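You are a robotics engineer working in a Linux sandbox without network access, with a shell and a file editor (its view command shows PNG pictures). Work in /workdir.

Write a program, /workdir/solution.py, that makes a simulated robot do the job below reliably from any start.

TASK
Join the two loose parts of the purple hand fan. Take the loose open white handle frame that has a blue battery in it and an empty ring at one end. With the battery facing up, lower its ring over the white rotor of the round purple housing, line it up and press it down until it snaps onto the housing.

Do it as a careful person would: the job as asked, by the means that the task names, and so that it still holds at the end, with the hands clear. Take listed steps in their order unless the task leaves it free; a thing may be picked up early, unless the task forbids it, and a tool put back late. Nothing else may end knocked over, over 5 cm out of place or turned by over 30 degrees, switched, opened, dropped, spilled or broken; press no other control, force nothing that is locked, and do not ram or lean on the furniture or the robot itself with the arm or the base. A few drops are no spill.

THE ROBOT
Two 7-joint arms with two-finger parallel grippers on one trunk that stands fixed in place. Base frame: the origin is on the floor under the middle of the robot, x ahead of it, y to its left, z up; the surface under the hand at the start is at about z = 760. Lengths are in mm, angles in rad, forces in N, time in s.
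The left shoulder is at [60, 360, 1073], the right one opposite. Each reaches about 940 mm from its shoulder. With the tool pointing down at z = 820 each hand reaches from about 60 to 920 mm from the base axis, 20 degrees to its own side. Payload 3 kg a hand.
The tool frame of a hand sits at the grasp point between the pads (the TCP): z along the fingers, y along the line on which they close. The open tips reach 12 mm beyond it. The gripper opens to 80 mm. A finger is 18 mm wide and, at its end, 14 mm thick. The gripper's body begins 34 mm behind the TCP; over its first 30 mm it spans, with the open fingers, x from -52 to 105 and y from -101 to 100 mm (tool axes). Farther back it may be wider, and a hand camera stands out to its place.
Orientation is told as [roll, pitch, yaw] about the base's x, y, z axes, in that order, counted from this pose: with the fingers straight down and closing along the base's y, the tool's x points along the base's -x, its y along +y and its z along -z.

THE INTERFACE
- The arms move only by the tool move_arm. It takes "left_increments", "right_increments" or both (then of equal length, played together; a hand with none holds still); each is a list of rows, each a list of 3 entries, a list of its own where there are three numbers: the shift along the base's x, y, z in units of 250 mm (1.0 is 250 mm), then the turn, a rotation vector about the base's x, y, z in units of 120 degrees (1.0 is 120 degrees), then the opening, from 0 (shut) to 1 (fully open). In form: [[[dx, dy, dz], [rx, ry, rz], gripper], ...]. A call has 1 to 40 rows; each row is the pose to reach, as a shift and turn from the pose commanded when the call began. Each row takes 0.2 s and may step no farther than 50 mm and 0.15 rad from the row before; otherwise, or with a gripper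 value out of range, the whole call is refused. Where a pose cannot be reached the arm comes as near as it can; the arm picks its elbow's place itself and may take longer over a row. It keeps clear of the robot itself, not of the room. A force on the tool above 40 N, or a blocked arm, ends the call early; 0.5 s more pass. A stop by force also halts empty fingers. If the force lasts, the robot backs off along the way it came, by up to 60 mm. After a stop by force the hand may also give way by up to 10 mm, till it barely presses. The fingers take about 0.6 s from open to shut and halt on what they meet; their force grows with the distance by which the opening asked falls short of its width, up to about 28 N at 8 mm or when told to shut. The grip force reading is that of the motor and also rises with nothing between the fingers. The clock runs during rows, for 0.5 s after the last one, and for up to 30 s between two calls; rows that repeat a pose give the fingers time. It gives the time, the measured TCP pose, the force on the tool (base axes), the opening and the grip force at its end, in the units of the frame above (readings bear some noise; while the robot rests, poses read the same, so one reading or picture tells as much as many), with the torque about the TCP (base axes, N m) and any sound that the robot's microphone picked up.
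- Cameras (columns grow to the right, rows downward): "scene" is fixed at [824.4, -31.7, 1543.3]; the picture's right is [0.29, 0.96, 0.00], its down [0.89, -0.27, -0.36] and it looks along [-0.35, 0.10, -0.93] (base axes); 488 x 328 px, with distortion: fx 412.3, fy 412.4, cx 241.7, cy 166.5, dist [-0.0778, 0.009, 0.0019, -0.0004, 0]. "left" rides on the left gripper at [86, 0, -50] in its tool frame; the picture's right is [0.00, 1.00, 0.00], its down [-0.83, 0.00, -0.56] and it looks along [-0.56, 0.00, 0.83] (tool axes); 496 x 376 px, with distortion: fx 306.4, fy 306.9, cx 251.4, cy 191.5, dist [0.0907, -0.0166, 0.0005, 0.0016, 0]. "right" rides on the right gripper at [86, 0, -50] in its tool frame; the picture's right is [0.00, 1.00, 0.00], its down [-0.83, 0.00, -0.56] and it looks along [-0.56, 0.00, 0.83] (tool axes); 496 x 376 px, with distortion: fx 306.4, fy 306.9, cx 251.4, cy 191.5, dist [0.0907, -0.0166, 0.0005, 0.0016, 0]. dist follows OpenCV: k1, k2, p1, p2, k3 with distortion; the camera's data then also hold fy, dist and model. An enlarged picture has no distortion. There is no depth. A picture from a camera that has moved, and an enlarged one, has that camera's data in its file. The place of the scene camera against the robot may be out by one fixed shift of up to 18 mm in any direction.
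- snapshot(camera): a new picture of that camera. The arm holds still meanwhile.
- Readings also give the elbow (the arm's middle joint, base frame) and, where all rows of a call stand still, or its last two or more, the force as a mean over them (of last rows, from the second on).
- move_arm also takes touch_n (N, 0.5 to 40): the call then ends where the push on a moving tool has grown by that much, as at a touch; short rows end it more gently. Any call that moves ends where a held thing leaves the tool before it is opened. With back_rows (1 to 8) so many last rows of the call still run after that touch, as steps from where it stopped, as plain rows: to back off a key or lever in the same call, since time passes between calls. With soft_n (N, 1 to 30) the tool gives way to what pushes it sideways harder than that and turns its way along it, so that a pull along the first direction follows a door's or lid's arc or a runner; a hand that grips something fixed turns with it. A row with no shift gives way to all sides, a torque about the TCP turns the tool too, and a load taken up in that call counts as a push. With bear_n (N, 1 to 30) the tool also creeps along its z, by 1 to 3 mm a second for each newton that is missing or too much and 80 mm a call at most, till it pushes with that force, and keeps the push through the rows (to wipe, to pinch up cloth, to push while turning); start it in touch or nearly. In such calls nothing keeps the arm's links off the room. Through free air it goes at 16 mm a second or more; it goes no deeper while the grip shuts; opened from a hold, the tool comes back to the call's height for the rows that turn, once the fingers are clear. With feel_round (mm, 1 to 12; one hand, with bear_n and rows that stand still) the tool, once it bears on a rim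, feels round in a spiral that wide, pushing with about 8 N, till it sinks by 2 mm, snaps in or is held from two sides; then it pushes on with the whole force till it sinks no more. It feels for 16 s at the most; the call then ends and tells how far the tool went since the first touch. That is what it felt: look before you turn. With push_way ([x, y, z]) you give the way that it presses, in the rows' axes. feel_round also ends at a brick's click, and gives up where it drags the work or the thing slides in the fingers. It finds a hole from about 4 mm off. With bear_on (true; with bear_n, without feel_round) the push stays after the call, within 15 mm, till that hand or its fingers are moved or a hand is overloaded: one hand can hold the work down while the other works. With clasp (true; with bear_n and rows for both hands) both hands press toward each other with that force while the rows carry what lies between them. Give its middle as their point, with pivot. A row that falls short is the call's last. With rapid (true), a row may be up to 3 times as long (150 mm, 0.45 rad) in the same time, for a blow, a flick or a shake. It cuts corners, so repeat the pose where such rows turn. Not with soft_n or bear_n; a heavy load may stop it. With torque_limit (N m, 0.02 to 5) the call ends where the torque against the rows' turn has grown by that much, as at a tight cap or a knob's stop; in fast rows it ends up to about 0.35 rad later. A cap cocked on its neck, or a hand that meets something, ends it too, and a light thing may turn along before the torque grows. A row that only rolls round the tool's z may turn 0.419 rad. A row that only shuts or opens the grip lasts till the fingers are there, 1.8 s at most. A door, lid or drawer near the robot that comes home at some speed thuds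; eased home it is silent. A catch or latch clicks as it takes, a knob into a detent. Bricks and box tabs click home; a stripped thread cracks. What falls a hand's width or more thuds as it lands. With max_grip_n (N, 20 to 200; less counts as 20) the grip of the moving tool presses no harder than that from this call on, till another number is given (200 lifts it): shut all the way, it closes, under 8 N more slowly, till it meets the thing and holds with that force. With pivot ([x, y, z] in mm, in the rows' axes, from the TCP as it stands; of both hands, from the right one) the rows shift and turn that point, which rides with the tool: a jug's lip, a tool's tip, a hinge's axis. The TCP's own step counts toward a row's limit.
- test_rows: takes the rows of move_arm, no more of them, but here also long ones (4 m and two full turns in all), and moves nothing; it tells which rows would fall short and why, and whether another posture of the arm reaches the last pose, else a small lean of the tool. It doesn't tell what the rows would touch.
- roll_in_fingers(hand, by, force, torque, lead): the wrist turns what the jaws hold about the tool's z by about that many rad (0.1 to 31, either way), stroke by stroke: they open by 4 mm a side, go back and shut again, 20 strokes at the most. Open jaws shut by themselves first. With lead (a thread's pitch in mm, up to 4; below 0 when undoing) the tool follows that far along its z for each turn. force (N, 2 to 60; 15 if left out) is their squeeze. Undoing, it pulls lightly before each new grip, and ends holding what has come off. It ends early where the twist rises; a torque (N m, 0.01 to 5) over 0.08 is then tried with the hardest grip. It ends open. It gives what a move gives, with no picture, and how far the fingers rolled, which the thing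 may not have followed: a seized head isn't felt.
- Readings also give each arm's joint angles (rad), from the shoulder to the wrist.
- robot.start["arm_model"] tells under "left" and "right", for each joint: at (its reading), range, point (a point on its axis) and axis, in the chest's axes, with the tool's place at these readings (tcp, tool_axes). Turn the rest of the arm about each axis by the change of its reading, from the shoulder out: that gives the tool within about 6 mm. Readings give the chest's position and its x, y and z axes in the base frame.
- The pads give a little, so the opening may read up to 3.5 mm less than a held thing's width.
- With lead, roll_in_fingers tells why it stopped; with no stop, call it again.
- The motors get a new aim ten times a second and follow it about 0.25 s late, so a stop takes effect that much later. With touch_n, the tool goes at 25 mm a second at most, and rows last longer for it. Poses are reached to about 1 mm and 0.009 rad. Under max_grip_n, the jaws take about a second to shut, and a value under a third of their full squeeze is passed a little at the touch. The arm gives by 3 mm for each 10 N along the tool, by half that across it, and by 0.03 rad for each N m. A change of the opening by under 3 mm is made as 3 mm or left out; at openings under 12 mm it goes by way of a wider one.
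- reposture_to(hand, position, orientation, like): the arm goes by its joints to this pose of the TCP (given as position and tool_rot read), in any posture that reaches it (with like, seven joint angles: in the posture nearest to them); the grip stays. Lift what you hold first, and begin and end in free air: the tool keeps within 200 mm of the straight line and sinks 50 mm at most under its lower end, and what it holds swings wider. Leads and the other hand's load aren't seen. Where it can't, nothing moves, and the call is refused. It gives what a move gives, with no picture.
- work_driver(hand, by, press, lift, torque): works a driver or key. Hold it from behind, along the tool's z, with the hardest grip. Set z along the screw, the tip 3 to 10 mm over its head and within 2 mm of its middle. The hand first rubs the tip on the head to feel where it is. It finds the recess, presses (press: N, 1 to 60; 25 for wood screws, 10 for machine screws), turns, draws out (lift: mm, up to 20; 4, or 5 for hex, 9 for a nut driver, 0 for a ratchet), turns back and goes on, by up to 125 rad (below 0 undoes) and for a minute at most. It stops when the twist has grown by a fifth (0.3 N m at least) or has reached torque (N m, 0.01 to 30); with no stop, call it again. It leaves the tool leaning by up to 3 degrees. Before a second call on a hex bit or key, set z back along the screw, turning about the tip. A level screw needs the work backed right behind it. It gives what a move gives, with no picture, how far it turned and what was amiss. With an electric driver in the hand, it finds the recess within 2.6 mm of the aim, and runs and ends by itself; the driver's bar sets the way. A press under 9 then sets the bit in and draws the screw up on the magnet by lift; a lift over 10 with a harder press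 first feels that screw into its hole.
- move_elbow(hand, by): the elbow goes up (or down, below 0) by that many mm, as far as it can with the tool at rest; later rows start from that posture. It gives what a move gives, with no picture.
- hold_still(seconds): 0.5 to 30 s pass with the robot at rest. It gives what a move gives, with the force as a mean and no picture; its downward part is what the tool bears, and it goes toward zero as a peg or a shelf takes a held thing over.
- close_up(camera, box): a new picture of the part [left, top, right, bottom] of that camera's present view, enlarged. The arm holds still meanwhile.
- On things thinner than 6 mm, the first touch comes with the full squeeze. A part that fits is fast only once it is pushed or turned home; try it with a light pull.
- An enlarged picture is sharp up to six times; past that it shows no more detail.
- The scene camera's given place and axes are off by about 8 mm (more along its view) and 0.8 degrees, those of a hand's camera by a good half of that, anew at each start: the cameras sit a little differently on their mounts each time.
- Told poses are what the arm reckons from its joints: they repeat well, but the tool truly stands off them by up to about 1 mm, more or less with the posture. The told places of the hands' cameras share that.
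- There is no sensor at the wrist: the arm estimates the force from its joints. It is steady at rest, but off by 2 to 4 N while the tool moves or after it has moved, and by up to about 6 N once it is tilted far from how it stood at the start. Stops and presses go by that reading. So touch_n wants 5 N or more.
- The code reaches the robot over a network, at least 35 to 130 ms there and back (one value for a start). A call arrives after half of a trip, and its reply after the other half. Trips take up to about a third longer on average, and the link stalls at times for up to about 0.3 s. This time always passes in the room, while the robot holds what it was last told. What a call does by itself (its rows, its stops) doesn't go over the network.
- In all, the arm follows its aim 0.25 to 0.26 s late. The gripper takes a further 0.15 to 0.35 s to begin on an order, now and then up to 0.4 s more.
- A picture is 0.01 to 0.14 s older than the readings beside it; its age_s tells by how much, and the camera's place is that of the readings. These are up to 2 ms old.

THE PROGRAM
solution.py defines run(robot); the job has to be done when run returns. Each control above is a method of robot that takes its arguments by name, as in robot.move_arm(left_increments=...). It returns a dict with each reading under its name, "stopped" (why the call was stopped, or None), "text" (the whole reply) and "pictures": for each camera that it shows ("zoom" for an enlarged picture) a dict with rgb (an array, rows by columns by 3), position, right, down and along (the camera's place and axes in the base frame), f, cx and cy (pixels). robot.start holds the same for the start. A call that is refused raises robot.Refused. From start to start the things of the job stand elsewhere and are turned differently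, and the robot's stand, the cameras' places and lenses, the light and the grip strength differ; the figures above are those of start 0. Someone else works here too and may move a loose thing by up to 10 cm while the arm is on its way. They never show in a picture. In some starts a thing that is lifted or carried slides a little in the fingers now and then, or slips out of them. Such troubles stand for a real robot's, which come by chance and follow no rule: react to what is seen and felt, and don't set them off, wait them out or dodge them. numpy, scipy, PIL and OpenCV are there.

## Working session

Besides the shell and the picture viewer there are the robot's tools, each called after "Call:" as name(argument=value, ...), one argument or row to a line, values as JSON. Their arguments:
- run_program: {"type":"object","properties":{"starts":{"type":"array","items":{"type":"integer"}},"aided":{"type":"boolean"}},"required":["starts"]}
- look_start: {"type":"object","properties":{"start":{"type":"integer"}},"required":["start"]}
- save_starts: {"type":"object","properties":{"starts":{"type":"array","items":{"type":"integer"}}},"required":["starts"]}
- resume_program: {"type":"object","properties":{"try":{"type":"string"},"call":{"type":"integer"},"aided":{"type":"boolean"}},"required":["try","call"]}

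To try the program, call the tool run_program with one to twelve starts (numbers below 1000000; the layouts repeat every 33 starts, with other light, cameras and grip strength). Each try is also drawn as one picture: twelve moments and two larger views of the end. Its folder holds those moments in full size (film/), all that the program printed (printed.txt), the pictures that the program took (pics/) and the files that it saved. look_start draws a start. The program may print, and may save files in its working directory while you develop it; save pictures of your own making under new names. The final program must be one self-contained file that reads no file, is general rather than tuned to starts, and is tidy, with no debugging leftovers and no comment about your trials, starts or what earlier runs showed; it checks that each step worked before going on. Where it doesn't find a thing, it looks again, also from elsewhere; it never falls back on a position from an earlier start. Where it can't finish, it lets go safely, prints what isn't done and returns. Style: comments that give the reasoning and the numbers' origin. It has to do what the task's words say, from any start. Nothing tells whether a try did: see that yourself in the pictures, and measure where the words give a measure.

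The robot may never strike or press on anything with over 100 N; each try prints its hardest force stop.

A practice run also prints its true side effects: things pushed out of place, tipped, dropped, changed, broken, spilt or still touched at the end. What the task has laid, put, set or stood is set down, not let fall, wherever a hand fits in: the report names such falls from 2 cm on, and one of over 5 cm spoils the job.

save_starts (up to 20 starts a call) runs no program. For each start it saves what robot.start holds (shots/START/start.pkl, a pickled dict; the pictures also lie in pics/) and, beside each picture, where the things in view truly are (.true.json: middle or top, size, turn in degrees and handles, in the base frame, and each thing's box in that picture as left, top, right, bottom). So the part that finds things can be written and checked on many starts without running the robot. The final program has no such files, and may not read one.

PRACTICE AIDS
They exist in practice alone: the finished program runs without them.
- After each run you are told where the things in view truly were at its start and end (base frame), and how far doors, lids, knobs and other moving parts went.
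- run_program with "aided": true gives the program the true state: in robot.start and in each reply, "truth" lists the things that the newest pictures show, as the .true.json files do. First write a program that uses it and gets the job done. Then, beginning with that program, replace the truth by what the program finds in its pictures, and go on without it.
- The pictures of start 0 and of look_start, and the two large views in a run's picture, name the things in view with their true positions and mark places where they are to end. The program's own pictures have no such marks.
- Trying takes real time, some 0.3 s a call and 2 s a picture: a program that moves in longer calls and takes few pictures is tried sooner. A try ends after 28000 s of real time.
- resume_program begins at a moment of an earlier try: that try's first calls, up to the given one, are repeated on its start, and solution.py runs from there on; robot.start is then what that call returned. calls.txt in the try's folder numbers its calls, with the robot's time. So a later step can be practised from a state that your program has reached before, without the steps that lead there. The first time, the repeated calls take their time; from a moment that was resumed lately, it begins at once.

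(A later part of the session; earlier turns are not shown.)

```bash
cd /workdir && cat dev/src/p6_plan.py
```

```text
# ---------------------------------------------------------------------------------- planning

NARROW, WIDE = 46.0, 74.0         # openings: round the handle or the rotor; round the housing
GRIP_AT = 56.0                    # behind the frame's button, and the whole ring stays in view
SEAT_Z = 14.0                     # height of the frame's floor with its ring in the housing
HOVER_Z = ROTOR_Z + 10
DETOUR, NO_ROOM = 12, 60          # costs: of laying the frame down on the way; of a place ruled out
LEANS = RAD([0, 7, 14, 20, -7, -13, -17, -21])   # any more and the hand meets the battery or rotor
FOOTPRINT = np.concatenate([circle(RING_OUT, RING_FOOT)[::3], block(np.linspace(25, TAIL, 12), [-17, 0, 17], [0])])

Hold = namedtuple("Hold", "arm lean at")                   # how a hand holds the frame
Shift = namedtuple("Shift", "arm grip path")               # the housing's way to a better place
Plan = namedtuple("Plan", "cost shift hold direct")


def cheapest(options):
    """The possible ones of some (cost, ...), the cheapest first."""
    return sorted((option for option in options if np.isfinite(option[0])), key=lambda option: option[0])


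def lean_cost(pitch):
    """Upright is best. Leaning back, the camera comes close to the ring and sees it less well."""
    return 9 * pitch if pitch > 0 else 100 * pitch ** 2


def hand_points(opening):
    """The undersides of fingers, body and camera, in the tool's axes."""
    def fingers(ys, z):
        ys = opening / 2 + np.array(ys)
        return block([-9, -3, 3, 9], np.r_[ys, -ys], [z])
    camera = block(np.linspace(70, 105, 5), np.linspace(-22, 22, 6), [-34])     # its face slants up from there
    return np.concatenate([fingers([2, 8, 14], FINGER_TIP), fingers([20], -10), fingers([28], -25),
                           block(np.linspace(-40, 40, 11), np.linspace(-101, 101, 26), [-34]),
                           camera + np.outer(105 - camera[:, 0], [0, 0, -np.tan(CAMERA_SLANT)])])


def holding(frame, hold):
    """The stance that holds the frame's side walls, the fingertips 3.5 mm over its floor."""
    height = 3.5 + FINGER_TIP * np.cos(hold.lean) + 9 * abs(np.sin(hold.lean))
    return Stance(place(frame, [hold.at, 0, height]), heading(frame), hold.lean + pitch_of(frame))


def lifted(pose, mm):
    return Pose(pose.p + mm * UP, pose.R)


def standing(pose, table):
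    """The pose set upright on the table."""
    return Pose(np.r_[pose.p[:2], table], turn("z", heading(pose)))


def shifted(housing, angle, slide):
    """The housing swung round its cooling plate and slid toward it.

    The plate trails on its leads. It hardly turns or moves while the housing swings by up to 50
    degrees about a point 28 mm toward it, and goes up to 38 mm away from it or 20 mm nearer.
    """
    return nudge(housing, np.r_[slide * way(PLATE_WAY), 0, 0, angle], 28 * way(PLATE_WAY))


class Planner:
    # Once let go, the handle slopes from the housing down to the table.
    HANDLE = block(np.linspace(36, TAIL, 20), np.linspace(-WALL_OUT, WALL_OUT, 7), [0])
    HANDLE[:, 2] = SEAT_Z * (TAIL - HANDLE[:, 0]) / (TAIL - RIM_OUT)

    def __init__(self, arms, table_map, housing, frame):
        self.arms, self.map, self.housing, self.frame = arms, table_map, housing, frame
        self.in_things = table_map.obstacles(4)
        self.near_things = table_map.obstacles(14)
        self.in_things_or_housing = table_map.obstacles(4, housing=housing)
        self.in_things_or_frame = table_map.obstacles(4, frame=frame)

    def hand_cost(self, arm, stance, opening, depth_in):
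        blocked = depth_in(place(stance.pose, hand_points(opening))) > -2
        return np.inf if blocked else arm.strain(stance)

    def room_cost(self, housing):
        """How badly the handle would lie on a housing that stands like this."""
        handle = place(housing, self.HANDLE)
        cost = NO_ROOM * (self.in_things(handle) > 5) + 12 * (self.near_things(handle) > 5)
        # The tail has to come down on the table, and the housing has to stand on it.
        inside = self.map.inside[self.map.cells(place(housing, [[TAIL - 4, 0, 0], [95, 0, 0], [0, 0, 0]]))]
        return cost + 12 * (inside[0] < 8) + NO_ROOM * (inside[1] < 8 or inside[2] < 24)

    def pick_cost(self, frame, hold):
        if np.linalg.norm((place(frame, [hold.at, 0, 0]) - hold.arm.shoulder)[:2]) > 805 + 230 * abs(hold.lean):
            return np.inf                         # plainly too far, which saves working out the posture
        return self.hand_cost(hold.arm, holding(frame, hold), NARROW, self.in_things_or_housing)

    def press(self, housing):
        """The best (cost, arm, stance) for two fingertips on the ring, left and right of the rotor."""
        options = []
        for arm in self.arms:
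            for angle in RAD([0, 25, -25, 180, 155, -155]):
                for pitch in RAD([0, 8, 16]):
                    yaw = heading(housing) + angle
                    # A leaning finger touches with its corner, which belongs over the ring's middle.
                    tip = housing.p + (SEAT_Z + RING_Z) * UP
                    p = tip - Stance(tip, yaw, pitch).pose.R @ [-7 * (pitch > 0), 0, FINGER_TIP]
                    stance = Stance(p, yaw, pitch)
                    cost = self.hand_cost(arm, stance, NARROW, self.in_things) + lean_cost(pitch)
                    options.append((cost + 0.5 * abs(np.sin(angle)) + 0.3 * (np.cos(angle) < 0), arm, stance))
        return min(options, key=lambda option: option[0])

    def shift(self, goal):
        """The best (cost, Shift) that takes the housing by its wall, clear of the notch."""
        change = chain(inverse(self.housing), goal)
        pivot = 28 * way(PLATE_WAY)
        step = np.r_[place(change, pivot) - pivot, 0, 0, heading(change)]
        path = [nudge(self.housing, step * k, pivot) for k in np.linspace(0, 1, 7)]
        if any(self.in_things_or_frame(place(pose, circle(RIM_OUT, 3))) > 5 for pose in path[1:]):
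            return np.inf, None
        options = []
        for arm in self.arms:
            for angle in RAD([0, 25, -25, 180, 155, -155]):
                for pitch in RAD([0, 10, -10]):
                    stances = [Stance(pose.p + RIM_Z * UP, heading(self.housing) + step[5] * k + angle, pitch)
                               for pose, k in zip(path, np.linspace(0, 1, 7))]
                    # The wrist cannot pass its stop with the housing in the fingers.
                    if np.ptp([arm.unwound(s).yaw - s.yaw for s in stances]) < 1:
                        cost = max(self.hand_cost(arm, s, WIDE, self.in_things_or_frame) for s in stances[::3])
                        options.append((cost + lean_cost(pitch), Shift(arm, stances[0], stances)))
        return min(options, key=lambda option: option[0], default=(np.inf, None))

    def seating_holds(self, housing):
        """(cost, Hold) for the ways to hold the frame over a housing that stands like this."""
        options = []
        for hold in [Hold(arm, lean, GRIP_AT) for arm in self.arms for lean in LEANS]:
            seat, hover = (holding(lifted(housing, z), hold) for z in (SEAT_Z, HOVER_Z))
            cost = max(self.hand_cost(hold.arm, seat, NARROW, self.in_things), hold.arm.strain(hover))
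            options.append((cost + lean_cost(hold.lean), hold))
        return cheapest(options)

    def picking_holds(self):
        """(cost, Hold) for the ways to pick the frame up where it lies."""
        holds = [Hold(arm, lean, at) for arm in self.arms for lean in LEANS[:4] for at in (GRIP_AT, 70, 84)]
        return cheapest((self.pick_cost(self.frame, hold) + lean_cost(hold.lean) + (hold.at - GRIP_AT) / 50, hold)
                        for hold in holds)

    def rescue_hold(self):
        """For a frame that may lie anyhow: at its balance point, the camera leaning clear of the ring."""
        holds = [Hold(arm, lean, at) for arm in self.arms for lean in LEANS for at in (GRIP_AT, 70, 84)]
        options = cheapest((self.pick_cost(self.frame, hold) + 30 * abs(hold.lean - RAD(14)) - hold.at / 10, hold)
                           for hold in holds)
        return options[0][1] if options else None

    def best_hold(self, housing):
        """(cost, Hold, whether the frame can be taken straight from where it lies)."""
        options = []
        for cost, hold in self.seating_holds(housing):
            fetch = self.pick_cost(self.frame, hold)
            options.append((cost + min(fetch, DETOUR), hold, fetch < DETOUR))
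        return min(options, key=lambda option: option[0], default=(np.inf, None, False))

    def plan(self, home):
        """The cheapest way to join the parts; the housing stays within safe moves from home."""
        moved = np.linalg.norm(self.housing.p - home.p) > 5     # then only real need moves it again
        places = [(0, None)] + [(6 + 24 * moved + 5 * abs(angle) + abs(slide) / 10, shifted(home, angle, slide))
                                for angle in RAD(np.arange(-50, 51, 10)) for slide in (0, -13, -26, -38, 10, 20)]
        rooms = [self.room_cost(goal or self.housing) for _, goal in places]
        places = [(cost + room, goal) for (cost, goal), room in zip(places, rooms) if room < NO_ROOM]
        best = Plan(np.inf, None, None, False)
        for cost, goal in sorted(places, key=lambda entry: entry[0]):
            if cost >= best.cost:
                break
            hold_cost, hold, direct = self.best_hold(goal or self.housing)
            cost, shift = cost + hold_cost, None
            if cost < best.cost:
                cost += self.press(goal or self.housing)[0]
            if cost < best.cost and goal:
                shift_cost, shift = self.shift(goal)
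                cost += shift_cost
            if cost < best.cost:
                best = Plan(cost, shift, hold, direct)
        return best if best.hold else None

    def bare_spots(self, frame, keep_off):
        """(cost, pose) of places near the frame where it could lie, keep_off from the housing."""
        footprint = np.concatenate([block(np.linspace(-34, TAIL + 6, 24), np.linspace(-32, 32, 9), [0]),
                                    block([GRIP_AT - 12, GRIP_AT + 12], [-44, 44], [0])])
        # The frame balances at about 76 mm along it, so the last 25 mm may hang over the table's edge.
        support = block([-RING_OUT, TAIL - 25, TAIL + 10], [-WALL_OUT, WALL_OUT], [0])
        empty = self.map.bare | (self.map.inside < 6)
        middle_now = place(frame, [65, 0, 0])
        middles = level_grid(middle_now, 400, 15, self.map.table).reshape(-1, 3)
        options = []
        for angle in RAD(np.arange(-165, 181, 15)):
            R = turn("z", heading(frame) + angle)
            origins = middles - R @ [65, 0, 0]
            inside = self.map.inside[self.map.cells(origins[:, None] + support @ R.T)]
            origins, inside = (a[inside[:, :4].min(1) > 4] for a in (origins, inside))
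            points = origins[:, None] + footprint @ R.T
            free = (empty[self.map.cells(points)].mean(1) > 0.99) & (self.near_things(points) < 0)
            free &= np.linalg.norm(points - self.housing.p, axis=2).min(1) > keep_off
            costs = (np.linalg.norm((origins + R @ [65, 0, 0] - middle_now)[:, :2], axis=1) / 60 + abs(angle)
                     + 3 * (1 - ramp(inside.min(1), 0, 15)))
            options += [(cost, Pose(origin, R)) for cost, origin in zip(costs[free], origins[free])]
        return cheapest(options)

    def resting_place(self, frame, keep_off, *choices):
        """The best bare spot that one hold out of each choice can reach, and the first of these holds."""
        best = (np.inf, None, None)
        least = sum(choice[0][0] for choice in choices) if all(choices) else np.inf
        for cost, pose in self.bare_spots(frame, keep_off):
            if cost + least >= best[0]:
                break
            picks = []
            for choice in choices:
                picks += cheapest((extra + self.pick_cost(pose, hold), hold) for extra, hold in choice)[:1]
            if len(picks) == len(choices) and cost + sum(extra for extra, _ in picks) < best[0]:
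                best = (cost + sum(extra for extra, _ in picks), pose, picks[0][1])
        return best[1:]
```

```bash
cd /workdir && cat dev/src/p2_coarse.py dev/src/p3_fit.py
```

```text
# ------------------------------------------------------------- rough search, seen from above

SEARCH_CELL = 2.0


def around(image, radius):
    """For every cell, the image's values at 16 places on a circle round it."""
    shifts = circle(radius / SEARCH_CELL, 0, np.arange(16) * np.pi / 8)
    return np.array([cv2.warpAffine(image, np.array([[1, 0, -x], [0, 1, -y]]), image.shape[::-1])
                     for x, y, _ in shifts])


def blur(image, mm):
    return cv2.GaussianBlur(image, (0, 0), mm / SEARCH_CELL)


def peaks(score, least):
    """The best cells, each at least 20 mm from a better one."""
    found = []
    score = score.copy()
    while len(found) < 8 and score.max() > least:
        row, column = np.unravel_index(score.argmax(), score.shape)
        found.append((float(score[row, column]), (row, column)))
        cv2.circle(score, (int(column), int(row)), int(20 / SEARCH_CELL), 0, -1)
    return found


def housing_guesses(view, middle, half, table):
    """(score, pose) of white rotors that stand in a darker, purple ring on the green mat."""
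    lift = 32                                     # between the rim and the rotor's top
    grid = level_grid(middle, half, SEARCH_CELL, table + lift)
    rgb, known = view.lay_flat(grid)
    rgb *= known[..., None]
    light = rgb.mean(-1)
    red, blue = tints(rgb)
    core, core_red, core_blue = blur(light, 7) + 1, blur(red, 7), blur(blue, 7)
    gap = 1 - np.sort(around(light, 23), 0)[11] / core
    beyond = 1 - np.sort(around(light, 37), 0)[11] / core
    # Colours are judged against the rotor's, which cancels the camera's cast.
    bluer = around(blue, 25).mean(0) - core_blue
    redder = around(red, 25).mean(0) - core_red
    green = np.minimum(core_red - around(red, 44) - 0.12, core_blue - around(blue, 44) + 0.05)
    mat = np.sort(green, 0)[10]
    score = (np.clip(gap, 0, 1) * ramp(beyond, 0.1, 0.3) * ramp(bluer, 0, 0.12)
             * ramp(redder, -0.25, -0.08) * ramp(mat, -0.06, 0.02) * ramp(core, 70, 140)
             * ramp(-np.hypot(core_red, core_blue), -0.35, -0.2))
    return [(value, Pose(grid[at] - lift * UP, np.eye(3))) for value, at in peaks(score, 0.03)]


def blueness(rgb):
    """About 1.5 on the battery, near 0 on white and purple, below 0 on the mat."""
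    red, blue = tints(rgb)
    return np.minimum(blue - red, 3 * blue)


def frame_guesses(view, middle, half, table):
    """(score, pose) of white rings with green inside that have a blue battery beside them."""
    grid = level_grid(middle, half, SEARCH_CELL, table + RING_Z)
    rgb, known = view.lay_flat(grid)
    rgb *= known[..., None]
    light = rgb.mean(-1)
    red, blue = tints(rgb)
    darker = np.maximum(blur(light, 7), around(light, 34))
    contrast = np.clip(1 - darker / (around(light, 25) + 1), -0.1, 0.5).mean(0)
    score = contrast * ramp(-blur(red + blue, 7), 0.05, 0.2)

    angles = RAD(np.arange(0, 360, 2))
    along = np.arange(BATTERY_FROM + 6, BATTERY_TO - 5, 4)
    strips = [block(along, ys, [0]) for ys in ([-5, 0, 5], [-17, -15], [15, 17])]
    guesses = []
    for value, at in peaks(score, 0.15):
        lines = [grid[at] + np.array([strip @ turn("z", a).T for a in angles]) for strip in strips]
        core, left, right = (blueness(view.lay_flat(points)[0]).mean(1) for points in lines)
        battery = core - np.maximum(np.maximum(left, right), 0)
        k = battery.argmax()
        if battery[k] > 0.25:
            guesses.append((value * ramp(battery[k], 0, 0.8),
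                            Pose(grid[at] - RING_Z * UP, turn("z", angles[k]))))
    return sorted(guesses, key=lambda guess: -guess[0])


def frame_by_battery(view, last, half, table):
    """A frame within half of its last pose, found by its blue bar however it leans; or None.

    Gives the pose as if it lay flat and, in case it stands on its side, the side (+1 or -1 along
    y) to which its floor faces. That is where the white wall shows beside the bar.
    """
    middle = place(last, [BATTERY_MIDDLE, 0, 0])
    grid = level_grid(middle, half, 1, table + BATTERY_Z)
    rgb, known = view.lay_flat(grid)
    blue = blueness(rgb) * known
    bars = []
    # The ground beyond the table is blue as well, but paler.
    for least in (0.5, 0.8, 1.1, 1.4):
        mask = cv2.morphologyEx((blue > least).astype(np.uint8), cv2.MORPH_CLOSE, np.ones((3, 3)))
        mask = cv2.morphologyEx(mask, cv2.MORPH_OPEN, np.ones((3, 3)))
        for outline in cv2.findContours(mask, cv2.RETR_LIST, cv2.CHAIN_APPROX_SIMPLE)[0]:
            centre, (a, b), angle = cv2.minAreaRect(outline)
            if 52 < max(a, b) < 75 and 3 < min(a, b) < 28 and cv2.contourArea(outline) > 0.65 * a * b:
                bars.append((grid[0, 0] + [*centre, 0], min(a, b), RAD(angle + 90 * (b > a))))
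        if bars:
            break
    else:
        return None
    centre, width, angle = min(bars, key=lambda bar: np.linalg.norm(bar[0] - middle))
    # A fall turns the frame by less than a quarter turn, which tells ring from tail.
    bar = Pose(centre, turn("z", heading(last) + wrap(2 * (angle - heading(last))) / 2))
    beside = block(np.arange(-30, 31, 3), width / 2 + np.array([3, 5, 7]), [0])
    side = max((1, -1), key=lambda k: view.lay_flat(place(bar, k * beside)[None])[0].min(-1).mean())
    origin = [-BATTERY_MIDDLE, side * max(BATTERY_Z - width - 2, 0) / 2, -BATTERY_Z]
    return Pose(place(bar, origin), bar.R), side
# ------------------------------------------------------------------- fitting outlines closely
# Both parts have narrow, level top faces that are lighter than what lies beside them. An edge
# model has rows (point, outward), where outward leads from such a face across its edge.

def arc_edge(r, z, outward, *spans):
    """Arcs given in degrees from the part's x axis, on both of its sides."""
    angles = RAD(np.concatenate([np.arange(a, b, 3.) for a, b in spans]))
    angles = np.r_[angles, -angles]
    return np.stack([circle(r, z, angles), circle(outward, 0, angles)], 1)


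def side_edge(xs, y, z, outward):
    """Lines along the part's x axis, on both of its sides."""
    return np.array([[[x, side * y, z], [0, side * outward, 0]] for x in xs for side in (1, -1)], float)


RIM_EDGES = np.concatenate([arc_edge(RIM_IN, RIM_Z, -1, (44, 180)), arc_edge(RIM_OUT, RIM_Z, 1, (44, 180))])
NOTCH_EDGES = np.array([[r * way(side * NOTCH_HALF) + RIM_Z * UP, way(side * (NOTCH_HALF - np.pi / 2))]
                        for r in np.linspace(RIM_IN + 0.6, RIM_OUT - 0.4, 6) for side in (1, -1)])
HOUSING_EDGES = np.concatenate([RIM_EDGES, NOTCH_EDGES])
RING_EDGES = np.concatenate([arc_edge(RING_IN, RING_Z, -1, (22, 180)),
                             arc_edge(RING_STEP, RING_Z, 1, (18, 34), (80, 122), (152, 176)),
                             arc_edge(RING_OUT, RING_Z, 1, (44, 54), (129, 143))])
WALL_XS = np.r_[28:42:3, 52:95:3]              # clips widen the walls between these stretches
FRAME_EDGES = np.concatenate([arc_edge(RING_IN, RING_Z, -1, (22, 180)), side_edge(WALL_XS, WALL_OUT, WALL_Z, 1),
                              side_edge(WALL_XS, WALL_IN, WALL_Z, -1)])
LEDGE_EDGES = arc_edge(RING_OUT, LEDGE_Z, 1, (60, 180))

Fit = namedtuple("Fit", "pose share count")   # share of the count of visible points that fit


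def nudge(pose, step, pivot):
    """The pose shifted by step[:3] and turned by step[3:] about pivot, all in its own axes."""
    R = Rotation.from_rotvec(step[3:6]).as_matrix()
    return chain(pose, Pose(step[:3] + pivot - R @ pivot, R))


def lightness(view, sigma):
    """Red plus blue: high on white and on purple, low on the green mat."""
    return cv2.GaussianBlur(view.rgb[..., 0] + view.rgb[..., 2], (0, 0), sigma) + 20


def pixels_per_mm(view, point):
    return view.focal[0] / ((point - view.camera.p) @ view.camera.R[:, 2])


def edge_contrast(view, light, points, outward):
    """How much lighter it is just inside than just outside (0 where unseen); any shape."""
    inside, outside = (view.project(points + k * outward).reshape(len(points), -1, 2) for k in (-0.9, 0.9))
    a, b = view.sample(light, inside), view.sample(light, outside)
    seen = np.minimum(view.sample(view.clear, inside), view.sample(view.clear, outside)) > 0.99
    return (np.clip((a - b) / (a + b + 1), -0.15, 0.15) * seen).reshape(points.shape[:-1])


def search_pose(view, edges, pose, spans):
    """The best of all shifts (up to spans[:3]) and turns (spans[3:]) about the top face."""
    edges = edges[::max(1, len(edges) // 90) | 1]
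    pivot = edges[0, 0] * UP
    light = lightness(view, 0.4 * pixels_per_mm(view, place(pose, pivot)) + 0.3)
    strides = (1.0, 1.0, 2.0, RAD(3), RAD(3), RAD(1))
    ticks = [np.linspace(-s, s, 2 * int(np.ceil(s / d)) + 1) for s, d in zip(spans, strides)]
    shifts = block(*ticks[:3])
    best = (-np.inf, pose)
    for angles in block(*ticks[3:]):
        turned = nudge(pose, np.r_[0, 0, 0, angles], pivot)
        points = place(turned, edges[:, 0]) + (shifts @ pose.R.T)[:, None]
        score = edge_contrast(view, light, points, edges[:, 1] @ turned.R.T).sum(1) - np.abs(angles).sum() / 5
        if score.max() > best[0]:
            best = (score.max(), Pose(turned.p + pose.R @ shifts[score.argmax()], turned.R))
    return best[1]


def find_edges(view, light, pose, edges, reach):
    """Per model point: its pixel, the edge's normal, how far off the real edge is, and if found."""
    points, outward = place(pose, edges[:, 0]), edges[:, 1] @ pose.R.T
    pixels = view.project(points)
    tangent = view.project(points + 0.1 * np.cross(pose.R[:, 2], outward)) - pixels
    tangent /= np.linalg.norm(tangent, axis=1, keepdims=True) + 1e-9
    normal = tangent[:, ::-1] * [-1, 1]               # seen from above, this points outward
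    offsets = np.linspace(-reach - 1, reach + 1, 8 * int(reach + 1) + 1)
    spacing = offsets[1] - offsets[0]
    line = pixels[:, None] + offsets[:, None] * normal[:, None]
    profile = sum(view.sample(light, line + k * tangent[:, None]) for k in (-1, 0, 1))
    drop = -ndimage.gaussian_filter1d(profile, 0.4 / spacing, 1, order=1) / spacing
    drop /= profile.max(1, keepdims=True) + 1
    is_peak = (drop[:, 1:-1] >= drop[:, :-2]) & (drop[:, 1:-1] > drop[:, 2:])
    k = np.argmax(is_peak * drop[:, 1:-1] * np.exp(-(offsets[1:-1] / reach) ** 2), 1) + 1
    rows = np.arange(len(k))
    before, at, after = drop[rows, k - 1], drop[rows, k], drop[rows, k + 1]
    offset = offsets[k] + spacing * np.clip((before - after) / (2 * (before - 2 * at + after) - 1e-9), -1, 1)
    return pixels, normal, offset, is_peak[rows, k - 1] & (at > 0.012)


def fit_pose(view, edges, pose, spread, expected=None):
    """Robust least squares on the edges; spread is how far the pose may be from the expected."""
    pivot = edges[0, 0] * UP
    expected = expected or pose
    scale = pixels_per_mm(view, place(pose, pivot))
    light = lightness(view, max(0.6, 0.15 * scale))
    points, outward = place(pose, edges[:, 0]), edges[:, 1] @ pose.R.T
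    edges = edges[view.sees(points - outward) & view.sees(points + 1.5 * outward)]
    if len(edges) < 30:
        return Fit(pose, 0., len(edges))
    off = chain(inverse(expected), pose)
    # The seventh unknown: by how many pixels light faces look wider than they are.
    step = np.r_[place(off, pivot) - pivot, Rotation.from_matrix(off.R).as_rotvec(), 0]
    stiffness = np.diag(1 / np.square([*spread, 0.4]))
    for reach in (1.2, 1.0, 0.7, 0.5, 0.4, 0.4):
        reach = max(reach * scale, 1.5)
        pose = nudge(expected, step, pivot)
        pixels, normal, offset, found = find_edges(view, light, pose, edges, reach)
        slopes = np.array([np.sum((view.project(place(nudge(expected, step + 1e-4 * d, pivot), edges[:, 0]))
                                   - pixels) * normal, 1) / 1e-4 + d[6] for d in np.eye(7)]).T
        offset -= step[6]
        change = np.zeros(7)
        for _ in range(4):
            miss = offset - slopes @ change
            # Neighbouring points err alike, so each counts as if it were 0.6 mm uncertain.
            weight = found / (1 + (2.5 * miss / reach) ** 2) / (0.6 * scale) ** 2
            change = np.linalg.solve(slopes.T * weight @ slopes + stiffness,
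                                     slopes.T * weight @ offset - stiffness @ step)
        step = step + change
    fitting = found & (np.abs(offset - slopes @ change) < max(0.25 * scale, 0.7))
    return Fit(nudge(expected, step, pivot), fitting.mean(), len(edges))


def past_rotor(view, housing, edges):
    """The edges that the rotor does not hide from this camera."""
    eye = place(inverse(housing), view.camera.p)
    points = edges[:, 0]
    free = np.ones(len(edges), bool)
    # Toward its top the blades are narrow and mostly leave the view free.
    for z, radius in np.linspace((RIM_Z, ROTOR_R + 2), (ROTOR_Z, ROTOR_R - 5), 5):
        crossing = points + (eye - points) * ((z - points[:, 2]) / (eye[2] - points[:, 2]))[:, None]
        free &= np.hypot(crossing[:, 0], crossing[:, 1]) > radius
    return edges[free]


def search_notch(view, guess, shift):
    """From straight above: the place and turn at which the rim fits, and the sill in its notch."""
    light = lightness(view, 0.4 * pixels_per_mm(view, guess.p) + 0.3)
    angles = RAD(np.arange(0, 360, 4))
    across = np.arange(-shift - 2, shift + 2.5)
    places = guess.p + block(across, across, np.arange(-shift, shift + 1, 2))
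    outer, inner, sill = (edge_contrast(view, light, places[:, None] + circle(r, z, angles), circle(out, 0, angles))
                          for r, z, out in ((RIM_OUT, RIM_Z, 1), (RIM_IN, RIM_Z, -1), (RIM_OUT, SILL_Z, 1)))
    rim = outer + inner / 2
    width = int(2 * NOTCH_HALF / angles[1]) | 1
    score = rim.sum(1, keepdims=True) + width * ndimage.uniform_filter1d(sill - rim, width, 1, mode="wrap")
    at, k = np.unravel_index(score.argmax(), score.shape)
    return Pose(places[at], turn("z", angles[k]))


def fit_housing(view, guess, shift, notch_known):
    """The standing housing, up to shift from the guess; None if it is not there."""
    if notch_known:
        pose = search_pose(view, past_rotor(view, guess, RIM_EDGES), guess, (shift + 2, shift + 2, shift, 0, 0, 0))
    else:
        pose = search_notch(view, guess, shift)
    edges, spread = past_rotor(view, pose, HOUSING_EDGES), (shift, shift, shift, 0.003, 0.003, 0.05)
    pose = fit_pose(view, edges, pose, spread, Pose(guess.p, pose.R)).pose
    pose = search_pose(view, NOTCH_EDGES, pose, (0, 0, 0, 0, 0, RAD(8)))
    fit = fit_pose(view, edges, pose, spread, Pose(guess.p, pose.R))
    return fit if fit.share > 0.62 and fit.count > 45 else None


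def fit_frame(view, guess, shift, tilt, edges=None):
    """The frame, up to shift and tilt from the guess; None if it is not there."""
    if edges is None:
        # The ledge round the ring is its outline, except where its side faces the camera.
        sight = unit(place(inverse(guess), view.camera.p))
        edges = np.concatenate([FRAME_EDGES, LEDGE_EDGES[LEDGE_EDGES[:, 1] @ sight < 0.2]])
    pose = search_pose(view, edges, guess, (shift + 2, shift + 2, shift, 0, tilt, RAD(3)))
    fit = fit_pose(view, edges, pose, (shift, shift, shift, 0.003 + tilt / 2, 0.003 + tilt, 0.05), guess)
    return fit if fit.share > 0.5 and fit.count > 80 else None


def fit_held_frame(view, guess):
    """The ring in front of the camera. The jaws let it slide and tip, but not roll or swing."""
    spread = (5, 3, 5, 0.01, 0.1, 0.01)
    fit = fit_pose(view, RING_EDGES, guess, spread)
    for spans in ((4, 3, 4, 0, RAD(3), 0), (12, 1, 24, 0, RAD(21), 0)):
        if fit.share < 0.75:
            other = fit_pose(view, RING_EDGES, search_pose(view, RING_EDGES, guess, spans), spread)
            fit = max(fit, other, key=lambda f: f.share * f.count)
    return fit if fit.share > 0.5 and fit.count > 80 else None


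class Mounts:
    """How the hand cameras truly sit and how high the table is, from all sightings so far.

    A part that stands still must come out at one place from every side. That is linear in the
    cameras' small shifts and turns, the table's height and the places of the parts.
    """

    def __init__(self):
        self.offsets = {"left": np.zeros(6), "right": np.zeros(6)}
        self.table = TABLE_Z
        self.sightings = []

    def correct(self, view):
        view.camera = nudge(view.told, self.offsets[view.side], np.zeros(3))
        return view

    def knows(self, side):
        return any(seen[0][0] == side for seen in self.sightings)

    def margin(self, side):
        """How far off a part may seem in this hand's pictures: three times the told error at first."""
        return 7 if self.knows(side) else 15

    def learn(self, views, poses, height):
        """Take in one part's poses as fitted in several views; height is that of its top face."""
        self.sightings.append([(view.side, view.told, place(inverse(view.camera), pose.p + height * UP), height)
                               for view, pose in zip(views, poses)])
        n = 13 + 2 * len(self.sightings)
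        # Told errors of a hand camera: about 4.5 mm, more along its view, and 0.45 degrees.
        errors = [3.5, 3.5, 5.5, 0.005, 0.005, 0.005]
        rows = [np.eye(13, n) / np.r_[errors, errors, 1.][:, None]]
        values = [np.zeros(13)]
        for k, seen in enumerate(self.sightings):
            for side, told, point, top in seen:
                row = np.zeros((3, n))
                at = 6 * (side == "right")
                row[:, at:at + 6] = np.hstack([-np.eye(3), np.cross(np.eye(3), point)])
                row[:, [13 + 2 * k, 14 + 2 * k, 12]] = told.R.T
                # Distance comes from apparent size and is less sure than direction.
                distance = np.linalg.norm(point)
                ray = np.outer(point, point) / distance ** 2
                weight = (np.eye(3) - ray) / 0.4 + ray / (0.3 + 0.004 * distance)
                rows.append(weight @ row)
                values.append(weight @ (point + (told.p - (TABLE_Z + top) * UP) @ told.R))
        rows, values = np.vstack(rows), np.concatenate(values)
        solution = np.linalg.lstsq(rows, values, rcond=None)[0]
        if np.abs(rows @ solution - values)[-3 * len(views):].max() > 5:
            self.sightings.pop()
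            raise Trouble("a part moved between two pictures")
        self.offsets = {"left": solution[:6], "right": solution[6:12]}
        self.table = TABLE_Z + solution[12]
        yaws = np.array([heading(chain(chain(self.correct_told(view), inverse(view.camera)), pose))
                         for view, pose in zip(views, poses)])
        return Pose(np.r_[solution[-2:], self.table], turn("z", np.angle(np.exp(1j * yaws).sum())))

    def correct_told(self, view):
        return nudge(view.told, self.offsets[view.side], np.zeros(3))
```

```bash
cd /workdir && cat dev/src/p5_map.py dev/x_debug.py dev/x_exp.py; cat dev/exp.json; cat dev/build.sh dev/lg2.sh
```

```text
# ------------------------------------------------------------------ what stands on the table

STEREO_CELL = 1.5
LOWEST = 7.0                      # anything lower is lost in the map's noise
TALLEST = 70.0                    # a whole fan, the tallest thing near the parts


def stereo_points(views, table):
    """Points of the things in the first view, from views taken side by side and looking down.

    The pictures are laid flat on the table; whatever stands above it then appears shifted from
    one to the next, by more the higher it is. Only outlines and patterns give points.
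    """
    eye = views[0].camera.p
    grid = level_grid(eye, 300, STEREO_CELL, table)
    size = grid.shape[1::-1]
    flats = [view.lay_flat(grid) for view in views]
    detail = [cv2.GaussianBlur(rgb, (0, 0), 0.7) - cv2.GaussianBlur(rgb, (0, 0), 3) for rgb, _ in flats]
    usable = [ndimage.binary_erosion(known, iterations=5).astype(np.float32) for _, known in flats]
    # Even steps in that shift, from the floor to about 130 mm over the table.
    shifts = np.arange(-0.68, 0.5, 0.0125)
    costs = []
    for shift in shifts:
        height = (eye[2] - table) * shift / (1 + shift)
        total, count = 0, 1e-3
        for view, image, ok in zip(views[1:], detail[1:], usable[1:]):
            other = view.camera.p
            near, far = (1 - height / (e[2] - table) for e in (eye, other))
            origin = other + (eye + (grid[0, 0] - eye) * near - other) / far
            offset = (origin - grid[0, 0]) / STEREO_CELL
            warp = np.array([[near / far, 0, offset[0]], [0, near / far, offset[1]]])
            image, ok = (cv2.warpAffine(a, warp, size, flags=cv2.INTER_LINEAR | cv2.WARP_INVERSE_MAP)
                         for a in (image, ok))
            total = total + ok * cv2.transform(cv2.absdiff(image, detail[0]), np.ones((1, 3)))
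            count = count + ok
        costs.append(np.where(count > 1.9, cv2.GaussianBlur(total, (0, 0), 1.7), np.inf))
    costs = np.array(costs)
    best = np.clip(costs.argmin(0), 1, len(shifts) - 2)
    before, least, after = (np.minimum(np.take_along_axis(costs, best[None] + k, 0)[0], 1e6) for k in (-1, 0, 1))
    costs[np.abs(np.arange(len(shifts))[:, None, None] - best) <= 4] = np.inf
    rival = costs.min(0)
    sure = (usable[0] > 0) & (np.maximum(before, after) < 1e6) & np.isfinite(rival) & (rival > 1.35 * least + 2)
    fine = np.clip((before - after) / (2 * (before - 2 * least + after) + 1e-6), -0.5, 0.5)
    shift = shifts[best] + 0.0125 * fine
    # A true surface has neighbours at its height; a chance match has not.
    agree = sum(np.roll(sure, d, (0, 1)) & (np.abs(np.roll(shift, d, (0, 1)) - shift) < 0.02)
                for d in np.ndindex(5, 5) for d in [(d[0] - 2, d[1] - 2)])
    # The motor's red lead is limp and belongs to the housing.
    red, blue = tints(flats[0][0])
    lead = ndimage.binary_dilation((red > 0.1) & (red > blue + 0.2), iterations=4)
    # The mat beside an outline borrows its shift, so it is left out.
    keep = sure & (agree >= 12) & ~lead & ~is_mat(*flats[0])
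    return eye + (grid[keep] - eye) / (1 + shift[keep, None])


def is_mat(rgb, known):
    """The green of the table's mat; a sheen pales it but keeps its hue."""
    hue, saturation, _ = cv2.split(cv2.cvtColor(cv2.GaussianBlur(rgb, (0, 0), 0.6) / 255, cv2.COLOR_RGB2HSV))
    greenish = known & (np.abs(hue - 150) < 32) & (saturation > 0.12)
    return greenish & (np.abs(hue - np.median(hue[greenish])) < 22) if greenish.any() else greenish


class TableMap:
    """Heights over the table, where its mat is bare, and how far it reaches; without the parts."""
    CELL = 2.0

    def __init__(self, surveys, table, housing, frame):
        self.table = table
        self.grid = level_grid((650, 0), (550, 900), self.CELL, table)
        self.heights = np.zeros(self.grid.shape[:2], np.float32)
        self.bare = np.zeros(self.grid.shape[:2], bool)
        measured = np.zeros_like(self.bare)
        for views in surveys:
            points = stereo_points(views, table)
            np.maximum.at(self.heights, self.cells(points), points[:, 2] - table)
            flats = [view.lay_flat(self.grid) for view in views]
            self.bare |= np.any([is_mat(*flat) for flat in flats], 0)
            measured |= ndimage.binary_erosion(np.all([known for _, known in flats], 0), iterations=8)
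        # Nothing tall floats over bare mat: such a point is a chance match.
        self.heights[(self.heights > 22) & (ndimage.uniform_filter(self.bare * 1., 9) > 0.9)] = 0
        self.heights = np.minimum(self.heights, TALLEST)
        own = ndimage.distance_transform_edt(self.parts(housing, frame) == 0) * self.CELL < 12
        self.heights[own] = 0
        # So is a raised speck that stands alone; even a wire loop gives more cells than that.
        raised = self.heights >= LOWEST
        labels, _ = ndimage.label(ndimage.binary_dilation(raised, iterations=3))
        self.heights[raised & (np.bincount(labels.ravel(), raised.ravel()) < 20)[labels]] = 0
        self.bare |= own & self.mat_outline()
        self.inside = ndimage.distance_transform_edt(self.mat_outline()) * self.CELL
        unknown = ndimage.binary_opening(~measured & ~self.bare & (self.inside > 8), iterations=2)
        self.heights[unknown], self.unknown = TALLEST, self.grid[unknown]
        # Thin things that stick out of a tall one, like a fan's wire loop, count as part of it.
        near_tall = ndimage.distance_transform_edt(self.heights < 16) * self.CELL < 30
        self.heights = np.maximum(self.heights, 12 * (near_tall & ~self.bare & (self.heights > 3)))

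    def mat_outline(self):
        labels, _ = ndimage.label(ndimage.binary_opening(self.bare, iterations=4))
        large = (np.bincount(labels.ravel()) > 1500)[labels] & (labels > 0)
        mask = np.zeros(self.bare.shape, np.uint8)
        if large.any():
            cv2.fillConvexPoly(mask, cv2.convexHull(cv2.findNonZero(large.astype(np.uint8))), 1)
        return mask > 0

    def cells(self, points):
        index = np.round((points - self.grid[0, 0]) / self.CELL).astype(int)
        return tuple(np.clip(index[..., k], 0, n - 1) for k, n in zip((1, 0), self.heights.shape))

    def parts(self, housing=None, frame=None):
        """Heights of the two parts alone."""
        heights = np.zeros_like(self.heights)
        shapes = [(frame, circle(RING_OUT, 0), RING_Z),
                  (frame, block([0, TAIL], [-WALL_OUT, WALL_OUT], [0]), BATTERY_Z),
                  (housing, circle(RIM_OUT, 0), RIM_Z), (housing, circle(ROTOR_R, 0), ROTOR_Z)]
        for pose, corners, top in shapes:
            if pose is not None:
                rows, columns = self.cells(place(pose, corners))
                cv2.fillConvexPoly(heights, cv2.convexHull(np.stack([columns, rows], 1).astype(np.int32)), top)
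        return heights

    def obstacles(self, margin, housing=None, frame=None):
        """A function that tells how deep the worst of some points lies in something."""
        reach = 2 * int(margin / self.CELL) + 1
        heights = cv2.dilate(np.maximum(self.heights, self.parts(housing, frame)),
                             cv2.getStructuringElement(cv2.MORPH_ELLIPSE, (reach, reach)))
        heights[heights < LOWEST] = -np.inf
        return lambda points: np.max(heights[self.cells(points)] + self.table - points[..., 2], -1)
# ---- DEBUG wrappers (dev only)
import pickle as _pk, time as _time
np.set_printoptions(precision=2,suppress=True,linewidth=200)
_LOG=[]; _T0=_time.process_time()
def _show(P): return np.r_[P.p,np.degrees(Rotation.from_matrix(P.R).as_euler('xyz'))]
_f=open('log.txt','w')
def _log(*a):
    print(*a,file=_f); _f.flush()
def _pv(v):
    d=dict(v.__dict__); d['rgb']=d['rgb'].astype('u1'); d['clear']=d['clear']>0; d['told']=tuple(d['told']); d['camera']=tuple(d['camera']); return d
def _wrapfit(name):
    g=globals()[name]
    def w(view,guess,*a,**k):
        r=g(view,guess,*a,**k)
        _log('  ',name,'guess',_show(guess),'->',r and (_show(r.pose),round(float(r.share),2),r.count))
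        _LOG.append((name,_pv(view),tuple(guess),a,r and (tuple(r.pose),r.share,r.count)))
        return r
    globals()[name]=w
for _n in ('fit_housing','fit_frame','fit_held_frame'): _wrapfit(_n)
_LAST={}
_fb=frame_by_battery
def frame_by_battery(view,last,half,table):
    r=_fb(view,last,half,table); _log('   battery',r and (_show(r[0]),r[1])); _LOG.append(('battery',_pv(view),tuple(last),(half,table),r and (tuple(r[0]),r[1],0))); return r
def _wrapm(cls,name,post=None):
    g=getattr(cls,name)
    def w(self,*a,**k):
        if not post: _log(name,'t',_LAST.get('t'),'cpu',round(_time.process_time()-_T0))
        r=g(self,*a,**k)
        if post: post(self,r,*a,**k)
        return r
    setattr(cls,name,w)
for _n in ('look_round','survey','inspect_housing','shift_housing','pick_frame','put_frame_down','seat_ring','line_up','let_go','press_ring','clear_hands','carry','pass_frame_on','seat_again','recover_frame','lay_frame_flat','lower_ring','see_frame_on_housing'): _wrapm(Job,_n)
def _truth(rep):
    return ' '.join(f"{t['name'][:5]}{t['centre']}/{t['yaw']}/{t['tilt']}" for t in rep.get('truth') or [] if t['name'] in ('motor housing',) or (t['name']=='handle frame' and t['centre'][0]<870 and abs(t['centre'][0]-879)>2))
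def _cool(rep):
    j=_LAST.get('job')
    if j and j.housing:
        for t in rep.get('truth') or []:
            if t['name']=='cooling plate' and np.linalg.norm((np.array(t['centre'])-j.housing.p)[:2])<62:
                v=(tuple(t['centre']),t['yaw'],t['tilt'])
                if v!=_LAST.get('cool'): _LAST['cool']=v; _log('   COOLER',v)
def _pplay(self,r,stances,opening,**k):
    _cool(self.reading)
    _LAST['t']=self.reading['time']; j=_LAST.get('job')
    _log('     move',self.side[0],len(stances),stances[-1].p,np.degrees(stances[-1][1:]),'err',self.tool.p-stances[-1].p,'F',self.read('ft_force'),'gap',self.read('finger_gap'),'q3',self.read('joint angles')[2],'q7',self.read('joint angles')[6],r or '',self.reading.get('heard') or '',
         ('ring-h',_show(chain(inverse(j.housing),j.carried()))) if j and j.in_hand and np.linalg.norm((j.carried().p-j.housing.p)[:2])<10 else '',_truth(self.reading))
    if 'feel_round' in k: _log('  FEEL',self.reading['text'][:400])
    if r=='out of reach': _log([l for l in self.reading['text'].split('\n') if 'out of reach' in l])
_wrapm(Arm,'play',_pplay)
_wrapm(Mounts,'learn',lambda s,r,*a:_log('   learn',_show(r),'L',s.offsets['left']*[1,1,1,57,57,57],'R',s.offsets['right']*[1,1,1,57,57,57],'table',round(s.table,2)))
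def _pplan(s,r,home):
    _log('  PLAN',r and (round(float(r.cost),1),r.hold.arm.side,round(np.degrees(r.hold.lean)),r.direct,r.shift and (r.shift.arm.side,r.shift.path[-1].p-r.shift.path[0].p,round(np.degrees(r.shift.path[-1].yaw-r.shift.path[0].yaw)),round(np.degrees(r.shift.grip.pitch)))),'room',s.room_cost(s.housing))
    j=_LAST['job']; _LOG.append(('plan',[[_pv(x) for x in v.views] for v in j.surveys],j.table,tuple(s.housing),s.frame and tuple(s.frame),tuple(home)))
_wrapm(Planner,'plan',_pplan)
_wrapm(Planner,'resting_place',lambda s,r,*a:_log('  REST',r[0] and (_show(r[0]),r[1].arm.side,round(np.degrees(r[1].lean)),r[1].at)))
_wrapm(Job,'housing_comes_along',lambda s,r:_log('  ALONG',r))
_wrapm(Job,'__init__',lambda s,r,*a:_LAST.update(job=s))
_run=run
def run(robot):
    try: _run(robot)
    finally:
        _log('end t',_LAST.get('t'),'cpu',round(_time.process_time()-_T0)); _pk.dump(_LOG,open('log.pkl','wb'))
# ---- EXPERIMENTS (dev only): faults put in on purpose, chosen by layout
import json as _json, os as _os
_EXP=_json.load(open('/workdir/dev/exp.json'))
_E={'done':False}
def _which(robot):
    import glob
    me=np.r_[robot.start['left_position'],robot.start['right_position']]
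    for k,v in _EXP.items():
        st=_pk.load(open('/workdir/shots/%s/start.pkl'%k,'rb'))
        if np.abs(np.r_[st['left_position'],st['right_position']]-me).max()<0.5: return v
def _once(kind):
    if _E['kind']==kind and not _E['done']:
        _E['done']=True; _log('EXPERIMENT',kind,_E['args']); return True
def _off(P,a): return Pose(P.p+[a[0],a[1],0],turn('z',RAD(a[2]))@P.R)
_pf=Job.pick_frame
def _pick(self,hold):
    if _once('frame_moved'): self.frame=_off(self.frame,_E['args'])
    _pf(self,hold)
    if _E['kind']=='housing_moved' and hold.at==GRIP_AT and _once('housing_moved'): self.housing=_off(self.housing,_E['args'])
Job.pick_frame=_pick
_sh=Job.shift_housing
def _shift(self,shift):
    if _once('housing_moved_shift'):
        a=_E['args']; self.housing=_off(self.housing,a); d=np.array([a[0],a[1],0])
        shift=Shift(shift.arm,shift.grip._replace(p=shift.grip.p+d),[s._replace(p=s.p+d) for s in shift.path])
    _sh(self,shift)
Job.shift_housing=_shift
_lr=Job.lower_ring
def _lower(self):
    arm=self.hold.arm
    if _once('drop'):
        a=_E['args']; self.line_up()
        self.step(arm,self.aim_for(chain(lifted(self.housing,HOVER_Z),Pose(np.array([a[0],a[1],0.]),turn('z',RAD(a[2]))))))
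        arm.play([arm.aim]*5,60.); arm.play([arm.aim]*5,0.)
        raise Trouble('dropped on purpose')
    _lr(self)
Job.lower_ring=_lower
_cy=Job.carry
def _carry(self,goal):
    arm=self.hold.arm
    if _once('side'):
        a=_E['args']; self.step(arm,arm.aim.raised(a[1]))
        ax=way(arm.aim.yaw)*a[0]/120
        rows=[[[0,0,0],list(ax*k/10),0] for k in range(1,11)]+[[[0,0,0],list(ax),.9]]*5
        self.robot.move_arm(**{arm.side+'_increments':rows})
        arm.reading=self.robot.move_arm(**{arm.side+'_increments':[[[0,0,.1],[0,0,0],.9]]+[[[0,0,.2],list(-ax*k/10),0] for k in range(1,11)]+[[[0,0,.2],list(-ax),0]]*2})
        arm.adopt_reading(); arm.opening=0.
        raise Trouble('dropped on purpose')
    _cy(self,goal)
Job.carry=_carry
_sr=Job.seat_ring
def _seat(self):
    arm=self.hold.arm
    if _once('misseat'):
        a=_E['args']; self.ring_is_on=True
        goal=lambda z: self.aim_for(chain(lifted(self.housing,z),Pose(np.array([a[0],a[1],0.]),turn('z',RAD(a[2])))))
        arm.move(goal(SEAT_Z+6),stride=2); arm.move(goal(SEAT_Z+2),stride=1.5,touch_n=10)
        return self.let_go()
    _sr(self)
Job.seat_ring=_seat
_pr=Job.press_ring
def _press(self):
    if _once('nopress'):
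        self.see_frame_on_housing(self.hold.arm); return
    _pr(self)
Job.press_ring=_press
_run2=run
def run(robot):
    v=_which(robot); _E['kind'],_E['args']=v[0],v[1:]; _run2(robot)
{"23":["frame_moved",-70,50,20],"20":["housing_moved",40,60,20],"27":["drop",0,0,0],"10":["drop",12,18,0],"32":["drop",-60,0,0],"29":["housing_moved_shift",50,-50,15],
"7":["misseat",2.5,0,0],"8":["misseat",0,2.5,0],"9":["misseat",0,0,8],"11":["nopress"],"12":["side",60,60],"5":["frame_moved",-40,-60,160]}
#!/bin/bash
# usage: build.sh [extra files]  -> solution.py
cd /workdir; python - "$@" <<'P'
import glob,sys
parts=sorted(glob.glob('dev/src/p[0-9]_*.py'))+sys.argv[1:]
open('solution.py','w').write('\n\n'.join(open(f).read().rstrip('\n')+'\n' for f in parts))
P
python -m py_compile solution.py && wc -l solution.py
#!/bin/bash
/workdir/dev/lg.sh $1 | sed 's/ q3 [^ ]* q7 [^ ]*//; s/the force on the tool changed.*handl/TOUCH handl/; s/the force on the tool changed.*/TOUCH/; s/ cpu [0-9]*//; s/\.0\b//g; s/guess \[[^]]*\]//; s/ handl\[[^]]*78[01]\]\/-[0-9]*\/7 handl/ handl/' | grep -v "^left_\|^right_\|^ move . [0-9]* .*10[37][0-9]\|^survey\|COOLER" | cut -c1-${2:-170}
```

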